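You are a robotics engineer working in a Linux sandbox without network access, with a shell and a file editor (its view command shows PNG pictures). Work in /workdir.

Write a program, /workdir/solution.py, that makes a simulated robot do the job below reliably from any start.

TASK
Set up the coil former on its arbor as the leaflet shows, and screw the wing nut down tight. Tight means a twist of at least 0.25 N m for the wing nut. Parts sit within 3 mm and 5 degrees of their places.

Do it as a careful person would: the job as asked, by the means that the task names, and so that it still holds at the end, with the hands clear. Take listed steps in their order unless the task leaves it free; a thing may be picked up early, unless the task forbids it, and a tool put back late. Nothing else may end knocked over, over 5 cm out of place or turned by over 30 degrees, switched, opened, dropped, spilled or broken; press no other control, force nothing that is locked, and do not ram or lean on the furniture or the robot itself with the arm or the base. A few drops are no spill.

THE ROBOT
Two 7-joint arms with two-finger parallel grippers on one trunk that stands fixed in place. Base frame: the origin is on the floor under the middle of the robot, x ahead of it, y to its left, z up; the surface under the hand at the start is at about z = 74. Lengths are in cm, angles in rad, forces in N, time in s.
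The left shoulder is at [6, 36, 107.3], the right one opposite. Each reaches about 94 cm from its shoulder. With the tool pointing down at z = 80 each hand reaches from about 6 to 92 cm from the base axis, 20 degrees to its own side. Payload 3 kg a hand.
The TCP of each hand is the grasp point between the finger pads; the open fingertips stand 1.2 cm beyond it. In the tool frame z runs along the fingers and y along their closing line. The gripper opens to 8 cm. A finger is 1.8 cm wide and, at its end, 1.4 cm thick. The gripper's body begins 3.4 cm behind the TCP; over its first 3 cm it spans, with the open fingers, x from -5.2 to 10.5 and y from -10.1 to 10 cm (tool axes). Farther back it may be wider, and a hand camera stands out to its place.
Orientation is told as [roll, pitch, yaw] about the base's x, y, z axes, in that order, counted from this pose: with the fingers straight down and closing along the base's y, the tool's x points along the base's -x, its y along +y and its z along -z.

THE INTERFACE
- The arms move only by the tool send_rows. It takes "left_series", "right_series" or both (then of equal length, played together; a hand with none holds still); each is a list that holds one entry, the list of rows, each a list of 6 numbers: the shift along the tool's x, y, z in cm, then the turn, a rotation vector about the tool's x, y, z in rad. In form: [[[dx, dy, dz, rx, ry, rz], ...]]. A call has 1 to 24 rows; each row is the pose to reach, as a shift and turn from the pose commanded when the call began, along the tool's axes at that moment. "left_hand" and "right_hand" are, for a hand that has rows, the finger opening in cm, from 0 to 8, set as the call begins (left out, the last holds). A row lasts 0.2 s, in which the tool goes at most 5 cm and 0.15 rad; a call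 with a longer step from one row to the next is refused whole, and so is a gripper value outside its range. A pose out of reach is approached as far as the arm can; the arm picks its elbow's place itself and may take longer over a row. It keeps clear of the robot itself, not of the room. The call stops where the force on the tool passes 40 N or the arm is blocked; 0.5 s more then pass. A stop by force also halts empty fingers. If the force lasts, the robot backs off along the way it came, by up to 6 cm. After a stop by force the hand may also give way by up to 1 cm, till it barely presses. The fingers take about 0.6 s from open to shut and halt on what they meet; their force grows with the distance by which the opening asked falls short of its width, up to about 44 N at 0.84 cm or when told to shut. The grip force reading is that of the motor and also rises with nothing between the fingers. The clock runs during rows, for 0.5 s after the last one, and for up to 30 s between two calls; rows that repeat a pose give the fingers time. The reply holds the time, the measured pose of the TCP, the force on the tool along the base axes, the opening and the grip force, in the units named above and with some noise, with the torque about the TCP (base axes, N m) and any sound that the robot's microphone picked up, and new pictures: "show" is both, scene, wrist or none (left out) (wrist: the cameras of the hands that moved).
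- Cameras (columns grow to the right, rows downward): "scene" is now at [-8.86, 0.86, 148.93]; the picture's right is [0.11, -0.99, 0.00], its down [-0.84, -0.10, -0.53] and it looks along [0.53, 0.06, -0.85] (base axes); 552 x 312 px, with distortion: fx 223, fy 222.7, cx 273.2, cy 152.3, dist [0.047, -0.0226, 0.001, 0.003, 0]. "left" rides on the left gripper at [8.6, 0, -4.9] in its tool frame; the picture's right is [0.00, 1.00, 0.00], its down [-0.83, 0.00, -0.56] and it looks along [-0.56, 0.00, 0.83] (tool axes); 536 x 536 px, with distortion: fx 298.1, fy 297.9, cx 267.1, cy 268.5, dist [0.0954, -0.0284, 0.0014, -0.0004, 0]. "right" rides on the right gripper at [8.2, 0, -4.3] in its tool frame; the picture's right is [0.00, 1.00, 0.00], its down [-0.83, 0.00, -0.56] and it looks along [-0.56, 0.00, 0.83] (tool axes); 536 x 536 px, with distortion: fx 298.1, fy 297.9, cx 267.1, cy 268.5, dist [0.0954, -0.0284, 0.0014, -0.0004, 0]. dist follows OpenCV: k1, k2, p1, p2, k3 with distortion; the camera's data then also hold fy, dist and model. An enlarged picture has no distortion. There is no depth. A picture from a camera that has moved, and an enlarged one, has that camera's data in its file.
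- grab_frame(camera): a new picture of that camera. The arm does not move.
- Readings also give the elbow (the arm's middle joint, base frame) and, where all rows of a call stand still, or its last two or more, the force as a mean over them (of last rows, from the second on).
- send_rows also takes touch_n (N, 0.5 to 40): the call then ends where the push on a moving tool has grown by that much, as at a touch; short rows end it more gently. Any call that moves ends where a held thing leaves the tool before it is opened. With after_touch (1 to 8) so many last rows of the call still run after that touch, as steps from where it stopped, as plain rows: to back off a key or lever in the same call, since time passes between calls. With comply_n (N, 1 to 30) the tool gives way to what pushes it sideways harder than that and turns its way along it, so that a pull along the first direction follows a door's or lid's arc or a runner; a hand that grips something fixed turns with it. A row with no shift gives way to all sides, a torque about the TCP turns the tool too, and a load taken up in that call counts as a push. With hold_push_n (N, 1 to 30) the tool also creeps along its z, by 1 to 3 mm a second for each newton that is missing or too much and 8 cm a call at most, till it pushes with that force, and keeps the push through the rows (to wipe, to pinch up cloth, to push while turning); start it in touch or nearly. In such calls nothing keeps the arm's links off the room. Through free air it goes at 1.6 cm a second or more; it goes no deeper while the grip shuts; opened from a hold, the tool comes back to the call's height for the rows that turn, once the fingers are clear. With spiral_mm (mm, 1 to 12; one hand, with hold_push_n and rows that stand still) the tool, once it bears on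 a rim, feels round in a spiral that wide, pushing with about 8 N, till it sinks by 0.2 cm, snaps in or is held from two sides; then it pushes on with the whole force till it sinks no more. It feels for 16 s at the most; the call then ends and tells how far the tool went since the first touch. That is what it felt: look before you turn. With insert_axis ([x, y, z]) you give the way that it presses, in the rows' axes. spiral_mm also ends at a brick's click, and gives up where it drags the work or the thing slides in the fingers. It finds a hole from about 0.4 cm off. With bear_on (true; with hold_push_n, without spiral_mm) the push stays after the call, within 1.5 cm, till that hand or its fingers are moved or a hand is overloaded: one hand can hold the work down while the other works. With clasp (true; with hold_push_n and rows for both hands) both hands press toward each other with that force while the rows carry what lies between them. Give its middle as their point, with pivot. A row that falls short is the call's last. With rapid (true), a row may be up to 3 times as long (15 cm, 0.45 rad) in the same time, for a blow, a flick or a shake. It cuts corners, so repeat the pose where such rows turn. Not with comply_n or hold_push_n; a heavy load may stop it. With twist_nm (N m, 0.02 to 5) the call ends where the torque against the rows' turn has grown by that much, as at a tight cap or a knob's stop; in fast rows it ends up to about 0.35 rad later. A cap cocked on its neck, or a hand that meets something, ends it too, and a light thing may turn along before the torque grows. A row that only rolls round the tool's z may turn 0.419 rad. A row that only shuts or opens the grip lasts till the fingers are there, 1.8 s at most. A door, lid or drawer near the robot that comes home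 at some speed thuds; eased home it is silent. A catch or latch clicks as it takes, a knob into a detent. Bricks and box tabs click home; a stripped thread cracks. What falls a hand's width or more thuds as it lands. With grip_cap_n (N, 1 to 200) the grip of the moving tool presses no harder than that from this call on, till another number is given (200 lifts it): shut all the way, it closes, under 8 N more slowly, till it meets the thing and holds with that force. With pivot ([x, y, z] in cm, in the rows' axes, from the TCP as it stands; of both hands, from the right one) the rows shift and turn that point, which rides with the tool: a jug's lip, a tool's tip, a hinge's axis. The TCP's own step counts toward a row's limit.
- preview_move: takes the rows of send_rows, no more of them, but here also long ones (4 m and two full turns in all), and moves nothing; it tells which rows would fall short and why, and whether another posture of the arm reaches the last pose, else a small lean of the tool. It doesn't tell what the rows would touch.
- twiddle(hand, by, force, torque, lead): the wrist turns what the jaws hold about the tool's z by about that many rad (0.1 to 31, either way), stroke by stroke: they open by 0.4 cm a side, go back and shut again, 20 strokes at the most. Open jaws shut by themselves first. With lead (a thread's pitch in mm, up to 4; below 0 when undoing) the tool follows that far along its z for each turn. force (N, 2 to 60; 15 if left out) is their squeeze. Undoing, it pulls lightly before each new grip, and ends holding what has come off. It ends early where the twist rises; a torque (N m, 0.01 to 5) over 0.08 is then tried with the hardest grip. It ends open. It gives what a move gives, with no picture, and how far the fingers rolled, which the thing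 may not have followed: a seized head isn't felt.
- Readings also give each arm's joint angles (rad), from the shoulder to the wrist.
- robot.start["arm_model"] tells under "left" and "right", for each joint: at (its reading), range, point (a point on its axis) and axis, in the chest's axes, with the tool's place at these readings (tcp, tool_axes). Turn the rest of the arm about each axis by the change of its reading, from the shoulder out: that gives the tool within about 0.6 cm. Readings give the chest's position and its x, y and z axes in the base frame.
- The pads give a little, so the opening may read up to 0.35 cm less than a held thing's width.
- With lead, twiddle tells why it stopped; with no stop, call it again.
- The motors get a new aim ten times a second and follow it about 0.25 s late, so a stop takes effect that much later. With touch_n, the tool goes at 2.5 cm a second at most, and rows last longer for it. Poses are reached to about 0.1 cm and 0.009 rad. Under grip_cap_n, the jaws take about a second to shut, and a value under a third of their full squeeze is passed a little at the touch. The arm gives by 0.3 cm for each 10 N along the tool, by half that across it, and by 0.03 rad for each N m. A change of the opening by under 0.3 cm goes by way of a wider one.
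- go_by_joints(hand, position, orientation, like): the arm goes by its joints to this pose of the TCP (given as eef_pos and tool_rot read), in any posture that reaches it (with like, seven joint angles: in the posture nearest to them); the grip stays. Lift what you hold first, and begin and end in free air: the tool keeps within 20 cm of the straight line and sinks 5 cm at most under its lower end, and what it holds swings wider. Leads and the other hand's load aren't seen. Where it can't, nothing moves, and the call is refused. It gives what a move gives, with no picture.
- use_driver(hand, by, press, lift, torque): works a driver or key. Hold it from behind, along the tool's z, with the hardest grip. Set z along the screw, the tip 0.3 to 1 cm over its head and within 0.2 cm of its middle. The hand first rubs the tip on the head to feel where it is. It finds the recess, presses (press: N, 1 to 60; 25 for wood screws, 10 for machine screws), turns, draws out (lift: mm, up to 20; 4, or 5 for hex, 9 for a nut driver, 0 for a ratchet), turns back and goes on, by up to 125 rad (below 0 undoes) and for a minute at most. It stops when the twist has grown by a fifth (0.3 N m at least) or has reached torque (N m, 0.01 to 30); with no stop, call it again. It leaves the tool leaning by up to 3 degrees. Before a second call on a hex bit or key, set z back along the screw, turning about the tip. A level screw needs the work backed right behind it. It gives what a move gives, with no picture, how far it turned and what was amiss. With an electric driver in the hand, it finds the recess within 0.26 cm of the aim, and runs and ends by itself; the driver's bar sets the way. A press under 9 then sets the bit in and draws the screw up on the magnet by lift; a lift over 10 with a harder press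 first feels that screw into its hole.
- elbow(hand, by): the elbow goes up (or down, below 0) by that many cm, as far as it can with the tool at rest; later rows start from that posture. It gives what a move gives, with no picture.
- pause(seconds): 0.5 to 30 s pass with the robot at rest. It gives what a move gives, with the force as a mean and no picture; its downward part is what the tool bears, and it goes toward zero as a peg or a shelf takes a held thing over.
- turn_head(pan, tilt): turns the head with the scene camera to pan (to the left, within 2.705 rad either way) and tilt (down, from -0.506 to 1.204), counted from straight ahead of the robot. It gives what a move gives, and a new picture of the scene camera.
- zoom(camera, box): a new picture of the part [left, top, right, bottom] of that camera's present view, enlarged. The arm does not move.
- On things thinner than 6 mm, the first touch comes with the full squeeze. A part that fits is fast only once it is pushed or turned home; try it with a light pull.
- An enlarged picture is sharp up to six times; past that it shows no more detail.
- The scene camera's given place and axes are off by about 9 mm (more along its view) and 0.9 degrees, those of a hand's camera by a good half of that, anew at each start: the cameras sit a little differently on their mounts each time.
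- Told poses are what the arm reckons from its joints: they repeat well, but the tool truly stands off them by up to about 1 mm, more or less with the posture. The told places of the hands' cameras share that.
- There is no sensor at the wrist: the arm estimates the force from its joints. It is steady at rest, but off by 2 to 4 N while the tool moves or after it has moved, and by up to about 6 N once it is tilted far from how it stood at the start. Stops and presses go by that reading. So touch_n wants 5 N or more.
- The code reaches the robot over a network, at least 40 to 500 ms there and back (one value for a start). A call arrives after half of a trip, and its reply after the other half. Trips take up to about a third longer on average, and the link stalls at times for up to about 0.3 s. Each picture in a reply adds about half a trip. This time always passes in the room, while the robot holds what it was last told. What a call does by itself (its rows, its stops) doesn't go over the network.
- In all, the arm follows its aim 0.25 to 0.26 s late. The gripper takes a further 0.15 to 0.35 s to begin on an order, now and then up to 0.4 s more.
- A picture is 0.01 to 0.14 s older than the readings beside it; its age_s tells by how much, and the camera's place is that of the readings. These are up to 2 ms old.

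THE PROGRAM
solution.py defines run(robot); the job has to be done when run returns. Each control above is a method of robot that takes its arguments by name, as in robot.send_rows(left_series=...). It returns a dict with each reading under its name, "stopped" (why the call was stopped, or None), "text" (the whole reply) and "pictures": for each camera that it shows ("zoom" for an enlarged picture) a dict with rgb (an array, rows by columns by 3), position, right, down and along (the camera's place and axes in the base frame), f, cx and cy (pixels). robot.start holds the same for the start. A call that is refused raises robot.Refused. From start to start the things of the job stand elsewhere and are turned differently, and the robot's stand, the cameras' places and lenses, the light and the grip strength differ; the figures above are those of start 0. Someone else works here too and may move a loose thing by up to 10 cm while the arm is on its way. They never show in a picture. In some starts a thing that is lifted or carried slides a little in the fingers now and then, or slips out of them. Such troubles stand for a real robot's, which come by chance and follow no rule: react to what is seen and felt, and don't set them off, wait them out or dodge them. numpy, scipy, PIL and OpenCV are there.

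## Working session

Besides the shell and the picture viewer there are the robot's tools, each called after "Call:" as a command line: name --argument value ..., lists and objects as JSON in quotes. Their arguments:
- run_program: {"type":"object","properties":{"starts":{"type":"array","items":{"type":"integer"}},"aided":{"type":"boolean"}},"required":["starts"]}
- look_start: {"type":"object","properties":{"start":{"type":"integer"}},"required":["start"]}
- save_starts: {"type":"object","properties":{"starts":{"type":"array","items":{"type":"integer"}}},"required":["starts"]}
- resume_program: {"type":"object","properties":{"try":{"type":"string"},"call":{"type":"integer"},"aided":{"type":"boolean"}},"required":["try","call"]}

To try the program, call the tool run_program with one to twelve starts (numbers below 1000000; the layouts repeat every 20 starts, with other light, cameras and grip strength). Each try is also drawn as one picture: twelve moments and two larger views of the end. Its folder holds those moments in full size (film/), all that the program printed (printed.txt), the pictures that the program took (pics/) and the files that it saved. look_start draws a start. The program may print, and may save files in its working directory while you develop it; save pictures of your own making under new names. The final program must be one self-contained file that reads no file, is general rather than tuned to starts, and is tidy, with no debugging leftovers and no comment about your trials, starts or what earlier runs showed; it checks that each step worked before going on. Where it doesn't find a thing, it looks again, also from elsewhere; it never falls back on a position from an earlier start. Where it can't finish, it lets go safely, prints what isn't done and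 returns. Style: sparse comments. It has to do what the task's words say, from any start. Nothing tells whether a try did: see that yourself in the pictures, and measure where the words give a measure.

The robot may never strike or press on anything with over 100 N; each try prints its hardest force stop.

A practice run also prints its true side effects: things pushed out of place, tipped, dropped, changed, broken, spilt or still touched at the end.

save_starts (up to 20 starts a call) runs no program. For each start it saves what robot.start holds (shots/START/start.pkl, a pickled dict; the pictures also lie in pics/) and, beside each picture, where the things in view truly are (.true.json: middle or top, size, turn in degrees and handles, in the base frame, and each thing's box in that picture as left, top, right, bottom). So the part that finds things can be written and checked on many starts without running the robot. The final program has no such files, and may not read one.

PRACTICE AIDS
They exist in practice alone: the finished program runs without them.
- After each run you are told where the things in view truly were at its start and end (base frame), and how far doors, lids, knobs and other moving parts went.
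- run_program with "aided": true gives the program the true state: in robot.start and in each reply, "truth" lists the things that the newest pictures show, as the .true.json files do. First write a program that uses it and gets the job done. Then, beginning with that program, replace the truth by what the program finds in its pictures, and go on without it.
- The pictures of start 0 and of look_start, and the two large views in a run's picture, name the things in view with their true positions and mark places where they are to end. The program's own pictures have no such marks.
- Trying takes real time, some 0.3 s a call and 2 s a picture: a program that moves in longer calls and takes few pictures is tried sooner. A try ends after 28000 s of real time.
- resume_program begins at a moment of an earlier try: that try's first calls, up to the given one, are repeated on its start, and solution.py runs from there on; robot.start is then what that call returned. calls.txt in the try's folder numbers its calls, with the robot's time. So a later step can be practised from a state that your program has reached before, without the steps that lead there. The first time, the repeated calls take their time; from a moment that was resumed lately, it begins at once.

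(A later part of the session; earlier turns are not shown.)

```bash
cd /workdir && ls && cat mk.sh && wc -l src/* dev/* && cat src/a_shapes.py
```

```text
dev
mk.sh
pics
runs
shots
solution.py
src
start0
#!/bin/bash
cd /workdir
cat src/[a-e]_*.py > dev/lib.py
if [ "$1" = final ]; then cp dev/lib.py solution.py; else cat dev/lib.py dev/hook.py $1 > solution.py; fi
python3 -c "import ast;ast.parse(open('solution.py').read())"
   228 src/a_shapes.py
   285 src/b_vision.py
   191 src/c_arm.py
   494 src/d_job.py
    15 dev/arbors.pkl
    49 dev/base.py
     2 dev/fix006.npy
   131 dev/hook.py
  1198 dev/lib.py
    34 dev/meas.py
    56 dev/meas2.py
    37 dev/meas3.py
    35 dev/meas4.py
    10 dev/mont.py
     1 dev/poses006.pkl
    15 dev/t_cal.py
    36 dev/t_cal2.py
    57 dev/t_clear.py
    15 dev/t_det.py
    35 dev/t_map.py
    28 dev/t_nut.py
    21 dev/t_plan.py
    20 dev/t_plan2.py
    22 dev/t_shape.py
    20 dev/tr.py
    36 dev/tri.py
    44 dev/v0.py
    23 dev/x1.py
    28 dev/x2.py
    38 dev/x3.py
    14 dev/x_common.py
  3218 total
"""Builds the coil former on its arbor and screws the wing nut down. Lengths in cm, angles in rad."""
import itertools

import cv2
import numpy as np

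BENCH = 74.0
UP = np.array([0.0, 0.0, 1.0])
DOWN = np.diag([-1.0, 1.0, -1.0])


# ---------------------------------------------------------------- geometry

def spin(*vector):
    return cv2.Rodrigues(np.array(vector, float))[0]


def spin_of(R):
    return cv2.Rodrigues(np.ascontiguousarray(R))[0].ravel()


def frame(place=(0, 0, 0), R=np.eye(3)):
    T = np.eye(4)
    T[:3, :3], T[:3, 3] = R, place
    return T


def level(x, y, z, yaw):
    return frame((x, y, z), spin(0, 0, yaw))


def shifted(T, *by):
    return frame(T[:3, 3] + by, T[:3, :3])


def inv(T):
    return frame(-T[:3, :3].T @ T[:3, 3], T[:3, :3].T)


def put(T, points):
    return points @ T[:3, :3].T + T[:3, 3]


def unit(v):
    return v / np.maximum(np.linalg.norm(v, axis=-1, keepdims=True), 1e-9)


def yaw_of(T):
    return np.arctan2(T[1, 0], T[0, 0])


def tilt_of(T):
    return np.arccos(np.clip(T[2, 2], -1, 1))


def apart(A, B):
    return np.linalg.norm(A[:2, 3] - B[:2, 3])


def wrap(angle, period=2 * np.pi):
    return (angle + period / 2) % period - period / 2


def along(corners, step):
    """Points and tangents along a closed polygon."""
    ends = np.roll(corners, -1, axis=0)
    points, tangents = [], []
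    for a, b in zip(corners, ends):
        length = np.linalg.norm(b - a)
        if length > 1e-3:
            n = max(1, round(length / step))
            points.append(a + np.outer((np.arange(n) + 0.5) / n, b - a))
            tangents.append(np.tile((b - a) / length, (n, 1)))
    return np.vstack(points), np.vstack(tangents)


class Prism:
    """An upright prism over a rounded rectangle, with chamfered ends."""

    def __init__(self, length, width, radius, bottom, top, chamfer=0.0, x=0.0, y=0.0, facets=8):
        self.middle = np.array([x, y])
        self.core = np.array([length, width]) / 2 - radius
        self.radius, self.bottom, self.top = radius, bottom, top
        self.chamfer, self.facets = chamfer, facets

    def aside(self, P):
        x = np.abs(P[..., 0] - self.middle[0]) - self.core[0]
        y = np.abs(P[..., 1] - self.middle[1]) - self.core[1]
        return np.hypot(np.maximum(x, 0), np.maximum(y, 0)) + np.minimum(np.maximum(x, y), 0) - self.radius

    def distance(self, P):
        side = self.aside(P)
        end = np.maximum(self.bottom - P[..., 2], P[..., 2] - self.top)
        plain = np.hypot(np.maximum(side, 0), np.maximum(end, 0)) + np.minimum(np.maximum(side, end), 0)
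        return np.maximum(plain, (side + end + self.chamfer) * 0.707)

    def outline(self, z, grown=0.0):
        corners = []
        for k, signs in enumerate([(1, 1), (-1, 1), (-1, -1), (1, -1)]):
            a = (k + np.linspace(0, 1, self.facets + 1)) * np.pi / 2
            corners.append(self.middle + self.core * signs + (self.radius + grown) * np.c_[np.cos(a), np.sin(a)])
        corners = np.vstack(corners)
        return np.c_[corners, np.full(len(corners), z)]

    def ring(self, z, grown=0.0, step=0.22):
        return along(self.outline(z, grown), step)

    def rims(self, sign):
        c = self.chamfer
        return [self.ring(self.top, -sign * c), self.ring(self.top - c),
                self.ring(self.bottom + c), self.ring(self.bottom, -sign * c)]

    def flanks(self, eye):
        """The two upright lines along which the eye grazes the side."""
        heights = np.arange(self.bottom + 0.2, self.top - 0.15, 0.2)
        P = self.ring(0)[0][:, :2]
        ahead, rays = unit(self.middle - eye[:2]), unit(P - eye[:2])
        off = ahead[0] * rays[:, 1] - ahead[1] * rays[:, 0]
        return [(np.c_[np.tile(P[k], (len(heights), 1)), heights], np.tile(UP, (len(heights), 1)))
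                for k in (off.argmin(), off.argmax())]

    def cloud(self, step):
        heights = np.linspace(self.bottom, self.top, 2 + int((self.top - self.bottom) / step))
        rim = self.ring(0, step=step)[0]
        rim = rim[::max(1, int(len(rim) * step / (8 * self.core.sum() + 13 * self.radius) * 2))]
        lid = np.array([[x, y, self.top] for x in np.arange(-self.core[0], self.core[0] + 0.01, 2 * step)
                        for y in np.arange(-self.core[1], self.core[1] + 0.01, 2 * step)])
        return np.vstack([rim + z * UP for z in heights] + [lid + np.r_[self.middle, 0]])


def disc(diameter, bottom, top, chamfer=0.0, x=0.0, y=0.0):
    return Prism(diameter, diameter, diameter / 2, bottom, top, chamfer, x, y, 8 if diameter > 1.5 else 5)


def box(x0, x1, y0, y1, z0, z1, radius=0.0):
    return Prism(x1 - x0, y1 - y0, radius, z0, z1, 0.0, (x0 + x1) / 2, (y0 + y1) / 2, 2)


class Wing:
    """One flat wing of the nut."""
    HALF = 0.18

    def __init__(self, sign):
        self.sign = sign
        self.corners = np.array([[0.9, 0.17], [2.0, 0.75], [2.5, 1.64], [2.34, 2.27], [1.84, 2.39], [0.9, 1.25]])

    def distance(self, P):
        sides = unit(np.roll(self.corners, -1, axis=0) - self.corners)
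        gaps = [(self.sign * P[..., 0] - x) * dz - (P[..., 2] - z) * dx
                for (x, z), (dx, dz) in zip(self.corners, sides)]
        return np.maximum(np.max(gaps, axis=0), np.abs(P[..., 1]) - self.HALF)

    def rims(self, sign=1, step=0.12):
        x, z = self.corners.T
        return [along(np.c_[self.sign * x, np.full(6, y), z], step) for y in (-self.HALF, self.HALF)]

    def flanks(self, eye):
        return []

    def cloud(self, step):
        return np.vstack([points for points, _ in self.rims(step=step)])


class Shape:
    """Solids less holes. The origin is in the middle of the underside, x along the length."""

    def __init__(self, name, solids, holes=(), tint=None):
        self.name, self.solids, self.holes, self.tint = name, solids, holes, tint
        self.body = solids[0]
        self.length, self.width = 2 * (self.body.core + self.body.radius)
        self.height = self.body.top
        if tint is not None:
            self.rims = [r for s in solids for r in s.rims(1)] + [r for h in holes for r in h.rims(-1)]
            self.cloud = np.vstack([s.cloud(0.6) for s in solids])

    def distance(self, P):
        return np.min([s.distance(P) for s in self.solids], axis=0)

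    def hides(self, P, eye):
        steps = np.r_[0.06, 0.12, np.arange(0.25, 12, 0.3)]
        rays = P[:, None] + unit(eye - P)[:, None] * steps[:, None]
        depth = self.distance(rays)
        for hole in self.holes:
            side = hole.aside(rays)
            end = np.minimum(hole.top - rays[..., 2], rays[..., 2] - hole.bottom)
            depth = np.maximum(depth, np.maximum(-side, (hole.chamfer - side - end) * 0.707))
        return (depth < -0.015).any(axis=1)

    def edges(self, eye):
        """Points and tangents of the edges that an eye (in this shape's frame) sees."""
        lines = self.rims + [line for s in self.solids for line in s.flanks(eye)]
        P, T = (np.vstack(part) for part in zip(*lines))
        seen = ~self.hides(P, eye)
        return P[seen], T[seen]


def bores(height):
    return [disc(1.06, 0, height, 0.1), disc(0.68, 0, height, 0.1, 2.1), disc(0.68, 0, height, 0.1, -2.1)]


# A tint is log(green / red), log(green / blue) less the bench's, and how far each strays.
GREY, WOOD = (-0.15, -0.12, 0.07, 0.08), (-0.32, 0.22, 0.13, 0.14)
BROWN, BRASS = (-0.62, 0.15, 0.19, 0.25), (-0.28, 0.65, 0.2, 0.4)

FLANGE, PIN_TOP, THREAD_TOP, STUD_TOP = 4.2, 8.9, 10.8, 11.08
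THREAD_PITCH = 0.15
REST_TOP = 1.7
LEAFLET_LEAN, LEAFLET_TOP = 0.52, 26.5

ARBOR = Shape("arbor", [
    Prism(13, 7, 0.85, 0, 1.07, 0.14, facets=4), disc(3, 1.07, 3.5),
    Prism(6.4, 3, 1.35, 3.5, FLANGE, 0.04, facets=4),
    disc(0.98, FLANGE, THREAD_TOP), disc(0.79, THREAD_TOP, STUD_TOP),
    *[disc(0.6, FLANGE - 0.2, PIN_TOP, 0.12, x) for x in (-2.1, 2.1)],
    *[disc(1.0, 0.95, 1.47, 0.08, x, y) for x in (-5.2, 5.2) for y in (-2.2, 2.2)]], tint=GREY)
CHEEK = Shape("cheek", [Prism(11, 5.4, 2.2, 0, 0.5, 0.05, facets=4)],
              bores(0.5) + [Prism(0.9, 0.38, 0.0, 0, 0.5, 0.1, x, facets=1) for x in (-4.65, 4.65)], BROWN)
LARGE = Shape("large block", [Prism(8.8, 3.8, 1.8, 0, 1.6, 0.06, facets=6)], bores(1.6), WOOD)
SMALL = Shape("small block", [Prism(6.6, 2.8, 1.33, 0, 1.6, 0.06, facets=6)], bores(1.6), WOOD)
COLLAR = Shape("collar", [disc(3.8, 0, 1.0, 0.08)], [disc(1.06, 0, 1.0, 0.1)], GREY)
NUT = Shape("wing nut", [disc(2.0, 0, 1.2, 0.05), Wing(1), Wing(-1)], [disc(1.04, 0, 1.2, 0.07)], BRASS)
REST = Shape("rest of one cheek", [box(-4.8, 4.8, -4.4, 4.4, 0, 0.7), box(-3.35, -2.35, -4.4, 4.4, 0.7, REST_TOP),
                                   box(2.35, 3.35, -4.4, 4.4, 0.7, REST_TOP)], tint=WOOD)

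LEAFLET_ORDER = [CHEEK, LARGE, CHEEK, SMALL, CHEEK, COLLAR, NUT]
SEATS = FLANGE + np.cumsum([0] + [part.height for part in LEAFLET_ORDER[:-1]])
```

```bash
cd /workdir && cat src/b_vision.py
```

```text
# ---------------------------------------------------------------- vision

class View:
    """A picture with its camera. `fix` is the camera's shift and turn on its mount, in its own axes."""

    def __init__(self, picture, fix=np.zeros(6), blinds=()):
        self.picture, self.blinds = picture, list(blinds)
        self.image = cv2.GaussianBlur(picture["rgb"].astype(np.float32), (0, 0), 0.7)
        self.size = np.array(self.image.shape[1::-1])
        steps = np.linalg.norm(self.image[::3, 1:] - self.image[::3, :-1], axis=2)
        self.faint = max(4.0, 3.0 * np.percentile(steps, 40))
        axes = np.array([picture["right"], picture["down"], picture["along"]]).T
        u, _, v = np.linalg.svd(axes)
        self.told = frame(picture["position"], u @ v)
        self.fields = {}
        self.mount(fix)

    def mount(self, fix):
        self.pose = self.told @ frame(fix[:3], spin(*fix[3:]))
        self.eye = self.pose[:3, 3]

    def project(self, P):
        p = self.picture
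        q = (P - self.eye) @ self.pose[:3, :3]
        depth = np.maximum(q[..., 2], 0.5)
        x, y = q[..., 0] / depth, q[..., 1] / depth
        if p.get("dist") is not None:
            k1, k2, p1, p2, k3 = p["dist"]
            r = np.minimum(x * x + y * y, 2.2)
            gain = 1 + r * (k1 + r * (k2 + r * k3))
            x, y = x * gain + 2 * p1 * x * y + p2 * (r + 2 * x * x), y * gain + p1 * (r + 2 * y * y) + 2 * p2 * x * y
        return np.stack([p["f"] * x + p["cx"], p.get("fy", p["f"]) * y + p["cy"]], axis=-1)

    def holds(self, pixels, margin=3):
        return ((pixels > margin) & (pixels < self.size - 1 - margin)).all(axis=-1)

    def colours(self, pixels):
        pixels = np.clip(pixels, -9, 9999).astype(np.float32)
        return cv2.remap(self.image, pixels[..., 0], pixels[..., 1], cv2.INTER_LINEAR, borderMode=cv2.BORDER_REPLICATE)

    def scale(self, point):
        return self.picture["f"] / max(1.0, (point - self.eye) @ self.pose[:3, 2])

    def edges(self, shape, T):
        """The shape's edges that show in this picture, and their share of all that face the camera."""
        P, tangents = shape.edges(put(inv(T), self.eye))
        world = put(T, P)
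        seen = self.holds(self.project(world))
        for other, S in self.blinds:
            seen &= ~other.hides(put(inv(S), world), put(inv(S), self.eye))
        return P[seen], tangents[seen], seen.mean() if len(seen) else 0.0

    def across(self, P, tangents):
        pixels = self.project(P)
        ways = unit(self.project(P + 0.01 * tangents) - pixels)
        return pixels, ways, ways[:, ::-1] * (-1, 1)

    def match(self, P, tangents, reach):
        """For each point the nearest edge across its line: pixel, normal, strength."""
        pixels, ways, normals = self.across(P, tangents)
        span = np.ceil(2.2 * reach + 2)
        offsets = np.arange(-span, span + 0.1, 0.5)
        lines = pixels[:, None] + offsets[:, None] * normals[:, None]
        profile = sum(self.colours(lines + k * ways[:, None]) for k in (-1.5, 0, 1.5)) / 3
        slope = np.linalg.norm(profile[:, 2:] - profile[:, :-2], axis=2)
        offsets = offsets[1:-1]
        strength = slope ** 2 / (slope ** 2 + self.faint ** 2)
        strength[:, 1:-1] *= (slope[:, 1:-1] >= slope[:, 2:]) & (slope[:, 1:-1] > slope[:, :-2])
        strength[:, [0, -1]] = 0
        rows = np.arange(len(P))
        best = np.clip((strength * np.exp(-0.5 * (offsets / reach) ** 2)).argmax(axis=1), 1, len(offsets) - 2)
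        a, b, c = (slope[rows, best + k] for k in (-1, 0, 1))
        offset = offsets[best] + np.clip(0.25 * (a - c) / np.minimum(a - 2 * b + c, -1e-6), -0.5, 0.5)
        return pixels + offset[:, None] * normals, normals, strength[rows, best]

    def support(self, P, tangents):
        """How well the picture bears these edges out, from 0 to 1."""
        if len(P) < 12:
            return 0.0
        slack = max(0.8, 0.03 * self.scale(P.mean(axis=0)))
        targets, _, strength = self.match(P, tangents, slack)
        miss = np.linalg.norm(targets - self.project(P), axis=1)
        return float(np.mean(strength * np.exp(-0.5 * (miss / slack) ** 2)))

    def field(self, blur):
        blur = round(blur * 2) / 2
        if blur not in self.fields:
            self.fields[blur] = edge_field(self.image, self.faint, blur)
        return self.fields[blur]


def edge_field(image, faint, blur):
    """Edge directions with the angle doubled, so that clutter cancels out."""
    gx, gy = (cv2.Sobel(image, cv2.CV_32F, dx, 1 - dx, scale=0.125) for dx in (1, 0))
    xx, yy, xy = (gx * gx).sum(axis=2), (gy * gy).sum(axis=2), (gx * gy).sum(axis=2)
    field = np.dstack([xx - yy, 2 * xy]) / (xx + yy + np.float32(faint) ** 2)[..., None]
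    return cv2.GaussianBlur(field, (0, 0), blur)


def doubled(normals):
    return np.c_[normals[:, 0] ** 2 - normals[:, 1] ** 2, 2 * normals[:, 0] * normals[:, 1]]


def tints(colours):
    logs = np.log(colours + 4)
    return logs[..., 1:2] - logs[..., ::2]


def likeness(tint, kind):
    return np.exp(-0.5 * (((tint - kind[:2]) / kind[2:]) ** 2).sum(axis=-1))


def bench_tint(view):
    tint = tints(view.image[::4, ::4]).reshape(-1, 2)
    green = (tint.sum(axis=1) > 0.17) & (tint.min(axis=1) > -0.03) & (view.image[::4, ::4, 1].ravel() > 45)
    return np.median(tint[green], axis=0) if green.sum() > 200 else np.array([0.12, 0.16])


def bench_likeness(tint):
    return np.clip((tint[..., 0] + 0.13) / 0.07, 0, 1) * np.clip((tint[..., 1] + 0.2) / 0.08, 0, 1)


def slide(view, shape, T, reach):
    """Shifts a pose across the line of sight to where its edges fit the picture best."""
    P, tangents, _ = view.edges(shape, T)
    if len(P) < 12:
        return T, 0.0
    pixels, _, normals = view.across(put(T, P[::2]), tangents[::2] @ T[:3, :3].T)
    scale = view.scale(T[:3, 3])
    step = max(1.0, reach * scale / 22)
    shifts = np.stack(np.meshgrid(*[np.arange(-reach * scale, reach * scale + 0.1, step)] * 2), -1).reshape(-1, 2)
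    spots = (pixels[None] + shifts[:, None]).astype(np.float32)
    found = cv2.remap(view.field(max(1.0, step)), spots[..., 0], spots[..., 1], cv2.INTER_LINEAR)
    scores = (found * doubled(normals)).sum(axis=2).mean(axis=1)
    return shifted(T, *(view.pose[:3, :2] @ shifts[scores.argmax()] / scale)), scores.max()


def settle(residuals, x, leeway, reach):
    """Robust Gauss-Newton steps. `residuals(x)` gives pixels and weights; x is held near 0 by `leeway`."""
    for _ in range(2):
        r, weights = residuals(x)
        J = np.array([(residuals(x + 1e-4 * e)[0] - r) / 1e-4 for e in np.eye(len(x))]).T
        w = 0.1 * weights / (1 + (r / (0.7 * reach)) ** 2) ** 2
        x = x - np.linalg.solve(J.T @ (J * w[:, None]) + np.diag(leeway ** -2.0), J.T @ (w * r) + x / leeway ** 2)
    return x


def moved(T, x):
    return frame(T[:3, 3] + T[:3, :3] @ x[:3], T[:3, :3] @ spin(*x[3:6]))


def fit(views, shape, T, leeway, start=None, reach=0.25):
    """Fits a pose near T (`leeway` along and about its own axes) to the edges; gives it and its support."""
    leeway = np.maximum(leeway, 1e-4)
    offset = np.eye(4) if start is None else inv(T) @ start
    x = np.r_[offset[:3, 3], spin_of(offset[:3, :3])]
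    for k, share in enumerate((1, 0.7, 0.45, 0.3, 0.2, 0.14, 0.1)):
        now = moved(T, x)
        if k in (0, 3):
            seen = [(view, *view.edges(shape, now)[:2]) for view in views]
            seen = [entry for entry in seen if len(entry[1]) >= 12]
        if not seen:
            return T, 0.0
        pixels = max(0.9, max(0.03, reach * share) * views[0].scale(now[:3, 3]))
        matches = [view.match(put(now, P), tangents @ now[:3, :3].T, pixels) for view, P, tangents in seen]

        def residuals(x):
            S = moved(T, x)
            return (np.concatenate([((view.project(put(S, P)) - m[0]) * m[1]).sum(axis=1)
                                    for (view, P, _), m in zip(seen, matches)]),
                    np.concatenate([m[2] for m in matches]))

        x = settle(residuals, x, leeway, pixels)
    now = moved(T, x)
    return now, float(np.mean([view.support(put(now, P), t @ now[:3, :3].T) for view, P, t in seen]))


def best_fit(view, shape, guesses, reach, leeway):
    """The pose that fits the picture best, from the guesses slid at their heights; with its support."""
    def onto_level(guess):
        T, score = slide(view, shape, guess, reach)
        ray = T[:3, 3] - view.eye
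        return shifted(T, *(ray * (guess[2, 3] - T[2, 3]) / ray[2])), score

    ranked = sorted(map(onto_level, guesses), key=lambda found: -found[1])
    leeway = np.array(leeway) * (1, 1, 1, 1, 1, shape is not COLLAR)
    return max((fit([view], shape, T, leeway) for T, _ in ranked[:4]), key=lambda found: found[1])


def sighting(view, arbor):
    """The arbor's pose by one picture from a camera whose place is known only roughly; with its support."""
    ray = unit(arbor[:3, 3] - view.eye)
    start, _ = max((slide(view, ARBOR, shifted(arbor, *(depth * ray)), 2.0) for depth in (-1.2, -0.6, 0, 0.6, 1.2)),
                   key=lambda found: found[1])
    return fit([view], ARBOR, arbor, np.array([2, 2, 2, 0.02, 0.02, 0.2]), start)


def calibrate(views, sightings, arbor):
    """Fits the arbor's pose and the camera's place on its mount to pictures from several sides."""
    def unpack(x):
        for view in views:
            view.mount(x[:6])
        return frame(arbor[:3, 3] + x[6:9], spin(0, 0, x[9]) @ arbor[:3, :3])

    def residuals(x):
        S = unpack(x)
        return (np.concatenate([((view.project(put(S, P)) - m[0]) * m[1]).sum(axis=1)
                                for view, (P, _), m in zip(views, edges, matches)]),
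                np.concatenate([m[2] for m in matches]))

    x = np.zeros(10)
    leeway = np.array([0.7, 0.7, 0.9, 0.012, 0.012, 0.012, 3, 3, 0.3, 0.3])
    edges = [view.edges(ARBOR, T)[:2] for view, T in zip(views, sightings)]
    for reaches in ((200, 20, 6, 3), (3, 2), (2, 1.5)):
        matches = [view.match(put(T, P), t @ T[:3, :3].T, reaches[-1])
                   for view, (P, t), T in zip(views, edges, sightings)]
        for reach in reaches:
            x = settle(residuals, x, leeway, reach)
        S = unpack(x)
        sightings = [S] * len(views)
    return S, x[:6], float(np.mean([view.support(put(S, P), t @ S[:3, :3].T) for view, (P, t) in zip(views, edges)]))


def from_above(view, middle, span, height, cell):
    """The picture laid flat on a level plane: rows along y, columns along x."""
    steps = np.arange(-span, span + cell / 2, cell)
    X, Y = np.meshgrid(middle[0] + steps, middle[1] + steps)
    P = np.dstack([X, Y, np.full_like(X, height)])
    pixels = view.project(P)
    shown = view.holds(pixels) & ((P - view.eye) @ view.pose[:3, 2] > 1)
    return view.colours(pixels), shown, P


def proposals(view, shape, middle, span, height, bench, count, cell=0.16):
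    """Level poses where the picture is most like the shape's top face at this height, by outline and tint."""
    image, shown, P = from_above(view, middle, span + 7, height + shape.height, cell)
    tint = tints(image) - bench
    layers = np.dstack([edge_field(image, 1.3 * view.faint, 1.0), likeness(tint, shape.tint), bench_likeness(tint)])
    layers = (layers * shown[..., None]).astype(np.float32)
    half = int((shape.length / 2 + 1.5) / cell)
    grid = np.dstack(np.meshgrid(*[np.arange(-half, half + 1) * cell] * 2) + (np.zeros((2 * half + 1,) * 2),))
    rims = [shape.body.ring(0, step=0.1)] + [hole.ring(0, 0.06, 0.1) for hole in shape.holes]
    rims += [s.ring(0) for s in shape.solids[-4:]] if shape is ARBOR else []
    points, tangents = (np.vstack(part) for part in zip(*rims))
    yaws = np.arange(0, np.pi, np.pi / (1 if shape in (COLLAR, NUT) else 30))
    best = np.full(shown.shape, -1.0, np.float32)
    which = np.zeros(shown.shape)
    for yaw in yaws:
        R = spin(0, 0, yaw)
        template = np.zeros((*grid.shape[:2], 4), np.float32)
        columns, rows = (np.round(points @ R.T / cell).astype(int)[:, :2] + half).T
        np.add.at(template[..., :2], (rows, columns), -doubled(tangents @ R.T) / len(points))
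        side = shape.body.aside(grid @ R)
        face = (side < -0.1) & np.all([hole.aside(grid @ R) > 0.1 for hole in shape.holes], axis=0)
        around = (side > 0.4) & (side < 1.2)
        template[..., 2] = 0.4 * face / face.sum() - 0.3 * around / around.sum()
        template[..., 3] = (0.0 if shape is CHEEK else 0.2) * around / around.sum() - 0.2 * face / face.sum()
        score = np.pad(cv2.matchTemplate(layers, template, cv2.TM_CCORR), half, constant_values=-1)
        which[score > best] = yaw
        best = np.maximum(best, score)
    best[~shown | (np.abs(P[..., :2] - middle[:2]).max(axis=2) > span)] = -1
    found = []
    while len(found) < count and best.max() > 0.3:
        k = np.unravel_index(best.argmax(), best.shape)
        found.append((level(*P[k][:2], height, which[k]), float(best[k])))
        best[np.linalg.norm(P[..., :2] - P[k][:2], axis=2) < 0.7 * shape.width] = -1
    return found


def leaflet_foot(view, arbor, bench):
    """The line where the bench meets the bright leaflet behind the arbor; its y points into the leaflet."""
    X, Y = np.meshgrid(np.arange(-16, 16.1, 0.5), np.arange(6, 22, 0.1))
    found = []
    for turn in np.arange(-0.16, 0.161, 0.01):
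        T = arbor @ level(0, 0, 0, turn)
        pixels = view.project(put(T, np.dstack([X, Y, 0 * X])))
        colours, shown = view.colours(pixels), view.holds(pixels)
        bright = np.log(colours.sum(axis=2) + 12)
        green = np.linalg.norm(tints(colours) - bench, axis=2) < 0.1
        steps = (np.clip((bright[6:] - bright[:-6]) / 0.4, 0, 1) * green[:-6] * shown[6:] * shown[:-6]).mean(axis=1)
        found.append((steps.max(), T @ level(0, Y[steps.argmax() + 1, 0], 0, 0)))
    score, foot = max(found, key=lambda entry: entry[0])
    return foot if score > 0.4 else None
```

```bash
cd /workdir && cat src/c_arm.py && cat dev/hook.py && cat dev/tr.py
```

```text
# ---------------------------------------------------------------- arms

PALM = [box(-2, 2, -9.6, 9.6, -4.4, -3.4), box(-2.6, 2.6, -10.1, 10.1, -7, -4.4),
        box(-3.2, 3.2, -10.4, 10.4, -10.5, -7), box(-5.4, -3.2, -1.5, 1.5, -8.7, -4.2),
        box(2.5, 8, -0.6, 0.6, -10.5, -7), disc(9.2, -16, -10.5), box(-7.5, 0, -7.5, 0, -16, -10.5, 2.5),
        disc(14, -31, -16)]
FINGERTIP, PALM_GAP = 1.2, 3.15


def fingers(opening):
    w = opening / 2
    steps = [(0.9, 1.4, -0.8, FINGERTIP), (1.0, 1.9, -1.6, -0.8), (1.05, 2.5, -3.6, -1.6)]
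    return [box(-x, x, *sorted((s * w, s * (w + thick))), z0, z1) for s in (1, -1) for x, thick, z0, z1 in steps]


def corners(solids):
    return np.vstack([solid.outline(z) for solid in solids for z in (solid.bottom, solid.top)])


def tool(place, yaw, pitch=0.0, roll=0.0):
    return frame(place, spin(0, 0, yaw) @ spin(0, pitch, 0) @ spin(roll, 0, 0) @ DOWN)


class Trouble(Exception):
    """A step that did not work out."""


class Arm:
    """One arm with its camera. Its pose is kept in step with the place that the camera's pictures tell."""

    def __init__(self, robot, side):
        self.robot, self.side = robot, side
        self.sign = 1 if side == "left" else -1
        self.shoulder = np.array([6.0, 36.0 * self.sign, 107.3])
        self.note(robot.start)
        self.lens = View(robot.start["pictures"][side])
        self.mount = inv(self.reading) @ self.lens.told
        self.fix, self.offset = np.zeros(6), np.zeros(3)
        self.arbor = None
        self.parked = False

    def note(self, reply):
        def read(name):
            return np.array(reply[f"{self.side}_{name}"], float)

        self.reading = tool(read("eef_pos"), *read("tool_rot")[::-1])
        self.force, self.torque = read("wrist_force"), read("ft_torque")
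        self.opening = float(read("grip_width"))

    @property
    def pose(self):
        return shifted(self.reading, *self.offset)

    @property
    def camera(self):
        return self.mount @ frame(self.fix[:3], spin(*self.fix[3:]))

    def refit_mount(self, readings, views):
        """Parts the camera's told place on the hand from the offset that stays with the room."""
        A = np.vstack([np.c_[T[:3, :3], np.eye(3)] for T in readings] + [np.c_[np.zeros((3, 3)), 0.2 * np.eye(3)]])
        b = np.concatenate([view.told[:3, 3] - T[:3, 3] for T, view in zip(readings, views)] + [np.zeros(3)])
        self.mount[:3, 3], self.offset = np.linalg.lstsq(A, b, rcond=None)[0].reshape(2, 3)

    def body(self):
        x, _, z = self.camera[:3, 3]
        return PALM + [box(x - 1.7, x + 2.4, -1.7, 1.7, z - 4, z + 0.4)]

    def midway(self, place):
        """The yaw at which the last joint is in the middle of its range."""
        x, y, _ = place - self.shoulder
        return np.arctan2(y, x) - self.sign * np.pi / 4

    def angles(self, T):
        R = T[:3, :3] @ DOWN
        middle = self.midway(T[:3, 3])
        return np.array([middle + wrap(yaw_of(R) - middle), -np.arcsin(R[2, 0]), np.arctan2(R[2, 1], R[2, 2])])

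    def strain(self, T):
        """Under 1 where a pose is within the reach of the arm and the turn of its wrist."""
        wrist = T[:3, 3] - 20.7 * T[:3, 2] - self.shoulder
        out = np.hypot(np.linalg.norm(wrist[:2]) - 8.8, wrist[2])
        return max(abs(self.angles(T)[0] - self.midway(T[:3, 3])) / 2.65, (out / 70.5) ** 3, 22 / out)

    def rows(self, poses):
        steps = [inv(self.pose) @ T for T in poses]
        return [[float(v) for v in (*T[:3, 3], *spin_of(T[:3, :3]))] for T in steps]

    def send(self, rows, opening=None, **options):
        """Runs rows. Gives why they were stopped, or None."""
        if opening is not None:
            options[self.side + "_hand"] = float(opening)
        reply = self.robot.send_rows(**{self.side + "_series": [rows]}, **options)
        self.note(reply)
        self.parked = False
        return reply["stopped"]

    def line(self, start, goal, step, turn=0.13):
        a, b = self.angles(start), self.angles(goal)
        shift = goal[:3, 3] - start[:3, 3]
        n = int(max(np.linalg.norm(shift) / step, np.linalg.norm(b - a) / turn)) + 1
        return [tool(start[:3, 3] + shift * k / n, *(a + (b - a) * k / n)) for k in range(1, n + 1)]

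    def follow(self, poses, opening=None, **options):
        for k in range(0, len(poses), 22):
            rows = self.rows(poses[k:k + 22])
            stopped = self.send(rows + rows[-1:], opening, **options)
            if stopped:
                return stopped

    def go(self, goal, step=4.0, opening=None, **options):
        return self.follow(self.line(self.pose, goal, step), opening, **options)

    def twist(self, angle, step, pitch=0.0, **options):
        """Turns clockwise as seen from above, sinking as a thread of that pitch would."""
        angles = np.linspace(0, angle, min(24, int(abs(angle) / step) + 1) + 1)[1:]
        return self.send([[0.0, 0.0, float(pitch * a / (2 * np.pi)), 0.0, 0.0, float(a)] for a in angles], **options)

    def line_up(self, goal):
        """The aim moves in steps of about a millimetre: asks again till the nearest one is taken."""
        for _ in range(5):
            miss = inv(self.pose) @ goal
            shift, turn = miss[:3, 3], spin_of(miss[:3, :3])
            shift, turn = shift * (np.abs(shift) > (0.055, 0.055, 0.15)), turn * (np.abs(turn) > 0.008)
            if not shift.any() and not turn.any():
                return
            self.go(self.pose @ frame(shift, spin(*turn)), 0.5)

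    def lift(self, by, step=3.0, **options):
        return self.go(shifted(self.pose, 0, 0, by), step, **options)

    def rise(self, height, step=3.0):
        return self.lift(height - self.pose[2, 3], step) if self.pose[2, 3] < height - 0.3 else None

    def arrive(self, goal, stopped):
        miss = inv(goal) @ self.pose
        if stopped or np.linalg.norm(miss[:3, 3]) > 1.0 or np.linalg.norm(spin_of(miss[:3, :3])) > 0.08:
            raise Trouble(f"the {self.side} hand did not get to its place ({stopped or 'out of reach'})")

    def travel(self, goal, over, opening=None):
        """Goes to a pose in free air, crossing no lower than `over`."""
        above = shifted(goal, 0, 0, max(0.0, over - goal[2, 3]))
        stopped = self.rise(over) or self.go(above, opening=opening)
        if not stopped and above[2, 3] > goal[2, 3] + 0.1:
            stopped = self.go(goal, 2.5)
        self.arrive(goal, stopped)

    def reaches(self, *poses):
        """Asks the robot whether it can go through these poses."""
        chain = [self.pose, *poses]
        path = [T for a, b in zip(chain, chain[1:]) for T in self.line(a, b, 40, 1.2)]
        try:
            return "fall short" not in self.robot.preview_move(**{self.side + "_series": [self.rows(path)]})["text"]
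        except self.robot.Refused:
            return True

    def grip(self, opening, cap=200, rows=4):
        self.send([[0.0] * 6] * rows, opening, grip_cap_n=cap)
        return self.opening

    def park(self):
        if not self.parked:
            self.rise(BENCH + 37)
            self.go(tool([35, 50 * self.sign, BENCH + 38], 0))
            self.parked = True

    def viewpoint(self, point, distance, yaw, pitch):
        """The pose from which the hand camera looks straight at a point."""
        R = tool((0, 0, 0), yaw, pitch)[:3, :3]
        return frame(point - R @ (self.camera[:3, 3] + distance * self.camera[:3, 2]), R)

    def view(self, picture, blinds=()):
        view = View(picture, self.fix, blinds)
        self.offset = (view.told @ inv(self.mount))[:3, 3] - self.reading[:3, 3]
        view.blinds.append((Shape("fingers", fingers(self.opening)), self.pose))
        return view

    def snap(self):
        return self.view(self.robot.grab_frame(camera=self.side)["pictures"][self.side])

    def zoom(self, points, margin=1.0, blinds=()):
        """An enlarged picture that holds these points."""
        self.lens.told = self.pose @ self.mount
        self.lens.mount(self.fix)
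        pixels = self.lens.project(points)
        low, high, size = pixels.min(axis=0), pixels.max(axis=0), self.lens.size[0]
        half = np.clip((high - low).max() / 2 + margin * self.lens.scale(points.mean(axis=0)), size / 10, size / 2)
        middle = np.clip((low + high) / 2, half, size - half)
        reply = self.robot.zoom(camera=self.side, box=[float(v) for v in (*(middle - half), *(middle + half))])
        return self.view(reply["pictures"]["zoom"], blinds)




# ---- dev hooks
import pickle as _pk, time as _tm, traceback as _tb
np.set_printoptions(precision=3, suppress=True, linewidth=220)
_out = open('trace.txt', 'w', buffering=1)
_print = print


def print(*a, **k):
    import sys
    _print(*a, file=_out, **k)
    if sys._getframe(1).f_code.co_name in ('run', 'build', 'say', 'tighten'):
        _print(*a, **k)


_N = {'former cheek': 'cheek', 'large former block': 'large block', 'small former block': 'small block', 'clamp collar': 'collar', 'wing nut': 'wing nut'}
_state = {'n': 0, 'calls': 0, 'truth': None, 'log': [], 'job': None}


def _overlay(view, shape, T, name):
    im = cv2.resize(view.picture['rgb'][..., ::-1].copy(), None, fx=1, fy=1)
    P, _, _ = view.edges(shape, T)
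    if len(P):
        for u in view.project(put(T, P)):
            cv2.circle(im, (int(round(u[0] * 16)), int(round(u[1] * 16))), 10, (255, 255, 0), -1, cv2.LINE_AA, 4)
    cv2.imwrite(name + '.png', im)


def _rel(T):
    job = _state['job']
    if job is None or job.arbor is None:
        return f'{T[:3, 3]} yaw {yaw_of(T):.3f}'
    Q = inv(job.arbor) @ T
    return f'{np.round(Q[:3, 3], 2)} yaw {yaw_of(Q):.3f} tilt {tilt_of(Q):.2f}'


def _note(view, shape, T, S, support):
    _state['n'] += 1
    import sys
    who = sys._getframe(2)
    while who.f_code.co_name in ('<genexpr>', '<listcomp>', '<lambda>'):
        who = who.f_back
    name = f"f{_state['n']:03d}_{who.f_code.co_name}_{shape.name.split()[0]}"
    _overlay(view, shape, S, name)
    tr = ''
    near = [t for t in (_state['truth'] or []) if _N.get(t['name']) == shape.name]
    if near:
        c = put(S, np.array([0, 0, 1.2 if shape is NUT else shape.height / 2]))
        t = min(near, key=lambda t: np.linalg.norm(c - t['centre']))
        tr = f" err {np.round(c - t['centre'], 2)} yaw {np.degrees(wrap(yaw_of(S) - np.radians(t['yaw']), np.pi)):.1f} tt {t['tilt']}"
    d = inv(T) @ S
    print(f"    {name} sup {support:.2f} {_rel(S)} moved {np.round(d[:3, 3], 2)}{tr}")
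    _state['log'].append(dict(name=name, picture=view.picture, pose=view.pose, blinds=[(b.name, B, getattr(b.solids[0], 'middle', None)) for b, B in view.blinds], shape=shape.name, T=T, S=S, support=support, truth=near))


_best_fit, _sighting = best_fit, sighting


def best_fit(view, shape, guesses, *a):
    S, support = _best_fit(view, shape, guesses, *a)
    _note(view, shape, guesses[len(guesses) // 2], S, support)
    return S, support


def sighting(view, T):
    S, support = _sighting(view, T)
    _note(view, ARBOR, T, S, support)
    return S, support


_calibrate = calibrate


def calibrate(views, sightings, arbor):
    r = _calibrate(views, sightings, arbor)
    print('  calibrated', r[0][:3, 3], f'{yaw_of(r[0]):.4f}', r[1], f'{r[2]:.2f}')
    return r


class _Robot:
    def __init__(self, robot):
        self._r = robot
        self.start, self.Refused = robot.start, robot.Refused

    def __getattr__(self, name):
        def call(**k):
            _state['calls'] += 1
            r = getattr(self._r, name)(**k)
            if r.get('truth') and r.get('pictures'):
                _state['truth'] = r['truth']
            if name in ('send_rows', 'twiddle', 'pause', 'go_by_joints'):
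                side = 'left' if 'left_series' in k or k.get('hand') == 'left' else 'right'
                o = {a: b for a, b in k.items() if not a.endswith('series')}
                T = tool(r[side + '_eef_pos'], *r[side + '_tool_rot'][::-1])
                job = _state['job']
                p = put(inv(job.arbor), T[:3, 3]) if job and job.arbor is not None else T[:3, 3]
                print(f"  #{_state['calls']} t{r['time']} {side[0]} n{len(k.get(side + '_series', [[]])[0])} {o or ''} -> {np.round(p, 2)} {r[side + '_tool_rot']} F{r[side + '_wrist_force']} Mz {r[side + '_ft_torque'][2]} w{r[side + '_grip_width']} g{r[side + '_gripper_force']}",
                      ('STOP ' + str(r['stopped'])) if r['stopped'] else '', [l for l in r['text'].split('\n') if 'sound' in l.lower() or 'heard' in l.lower()] or '')
            if name == 'preview_move' and 'fall short' in r['text']:
                print('  preview', r['text'][:200].replace('\n', ' '))
            _state['last'] = r
            return r
        return call


def _trace(cls, name):
    f = getattr(cls, name)

    def g(self, *a, **k):
        _state['job'] = self
        print(name, *[getattr(x, 'side', None) or getattr(x, 'name', None) or getattr(getattr(x, 'shape', None), 'name', '') for x in a])
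        return f(self, *a, **k)
    setattr(cls, name, g)


for _n in list(vars(Job)):
    if not _n.startswith('_') and callable(vars(Job)[_n]) and not isinstance(vars(Job)[_n], staticmethod) and _n not in ('stack', 'use', 'height', 'obstacles', 'plans', 'missing', 'lying', 'room', 'seat', 'close_up', 'confirm', 'spot', 'before_leaflet', 'on_stud', 'in_hand', 'shoves', 'free_spots', 'make_way', 'next_step', 'release'):
        _trace(Job, _n)

_run = run


def run(robot):
    try:
        _run(_Robot(robot))
    except SystemExit:
        pass
    finally:
        _pk.dump(_state['log'], open('log.pkl', 'wb'))
        _print('cpu', _tm.process_time(), file=_out)
#!/usr/bin/env python3
"""tr.py RUNDIR [from_call to_call] : compact trace"""
import sys,re
L=open(sys.argv[1]+'/trace.txt').read().split('\n')
if len(sys.argv)>2:
    a,b=int(sys.argv[2]),int(sys.argv[3]); n=0; out=[]
    for l in L:
        m=re.match(r'  #(\d+)',l)
        if m: n=int(m.group(1))
        if a<=n<=b:
            l=l.replace('the commanded pose','').replace("'",'').replace('right_hand','h').replace('left_hand','h').replace('grip_cap_n: 200, ','')
            out.append(re.sub(r'  +',' ',l)[:210])
    print('\n'.join(out[:int(sys.argv[4]) if len(sys.argv)>4 else 90]))
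else:
    n=0
    for l in L:
        m=re.match(r'  #(\d+)',l)
        if m: n=int(m.group(1))
        if 'STOP' in l and 'twist' not in l or 'heard' in l: print(re.sub(r'\[[^\]]*\] F',' F',l.replace("'",''))[:200])
        elif re.match(r'Trouble|nudge|lay_down|Not|Done|cpu|Traceback|  preview|right_up|stand',l): print(f'#{n}',l[:150])
```

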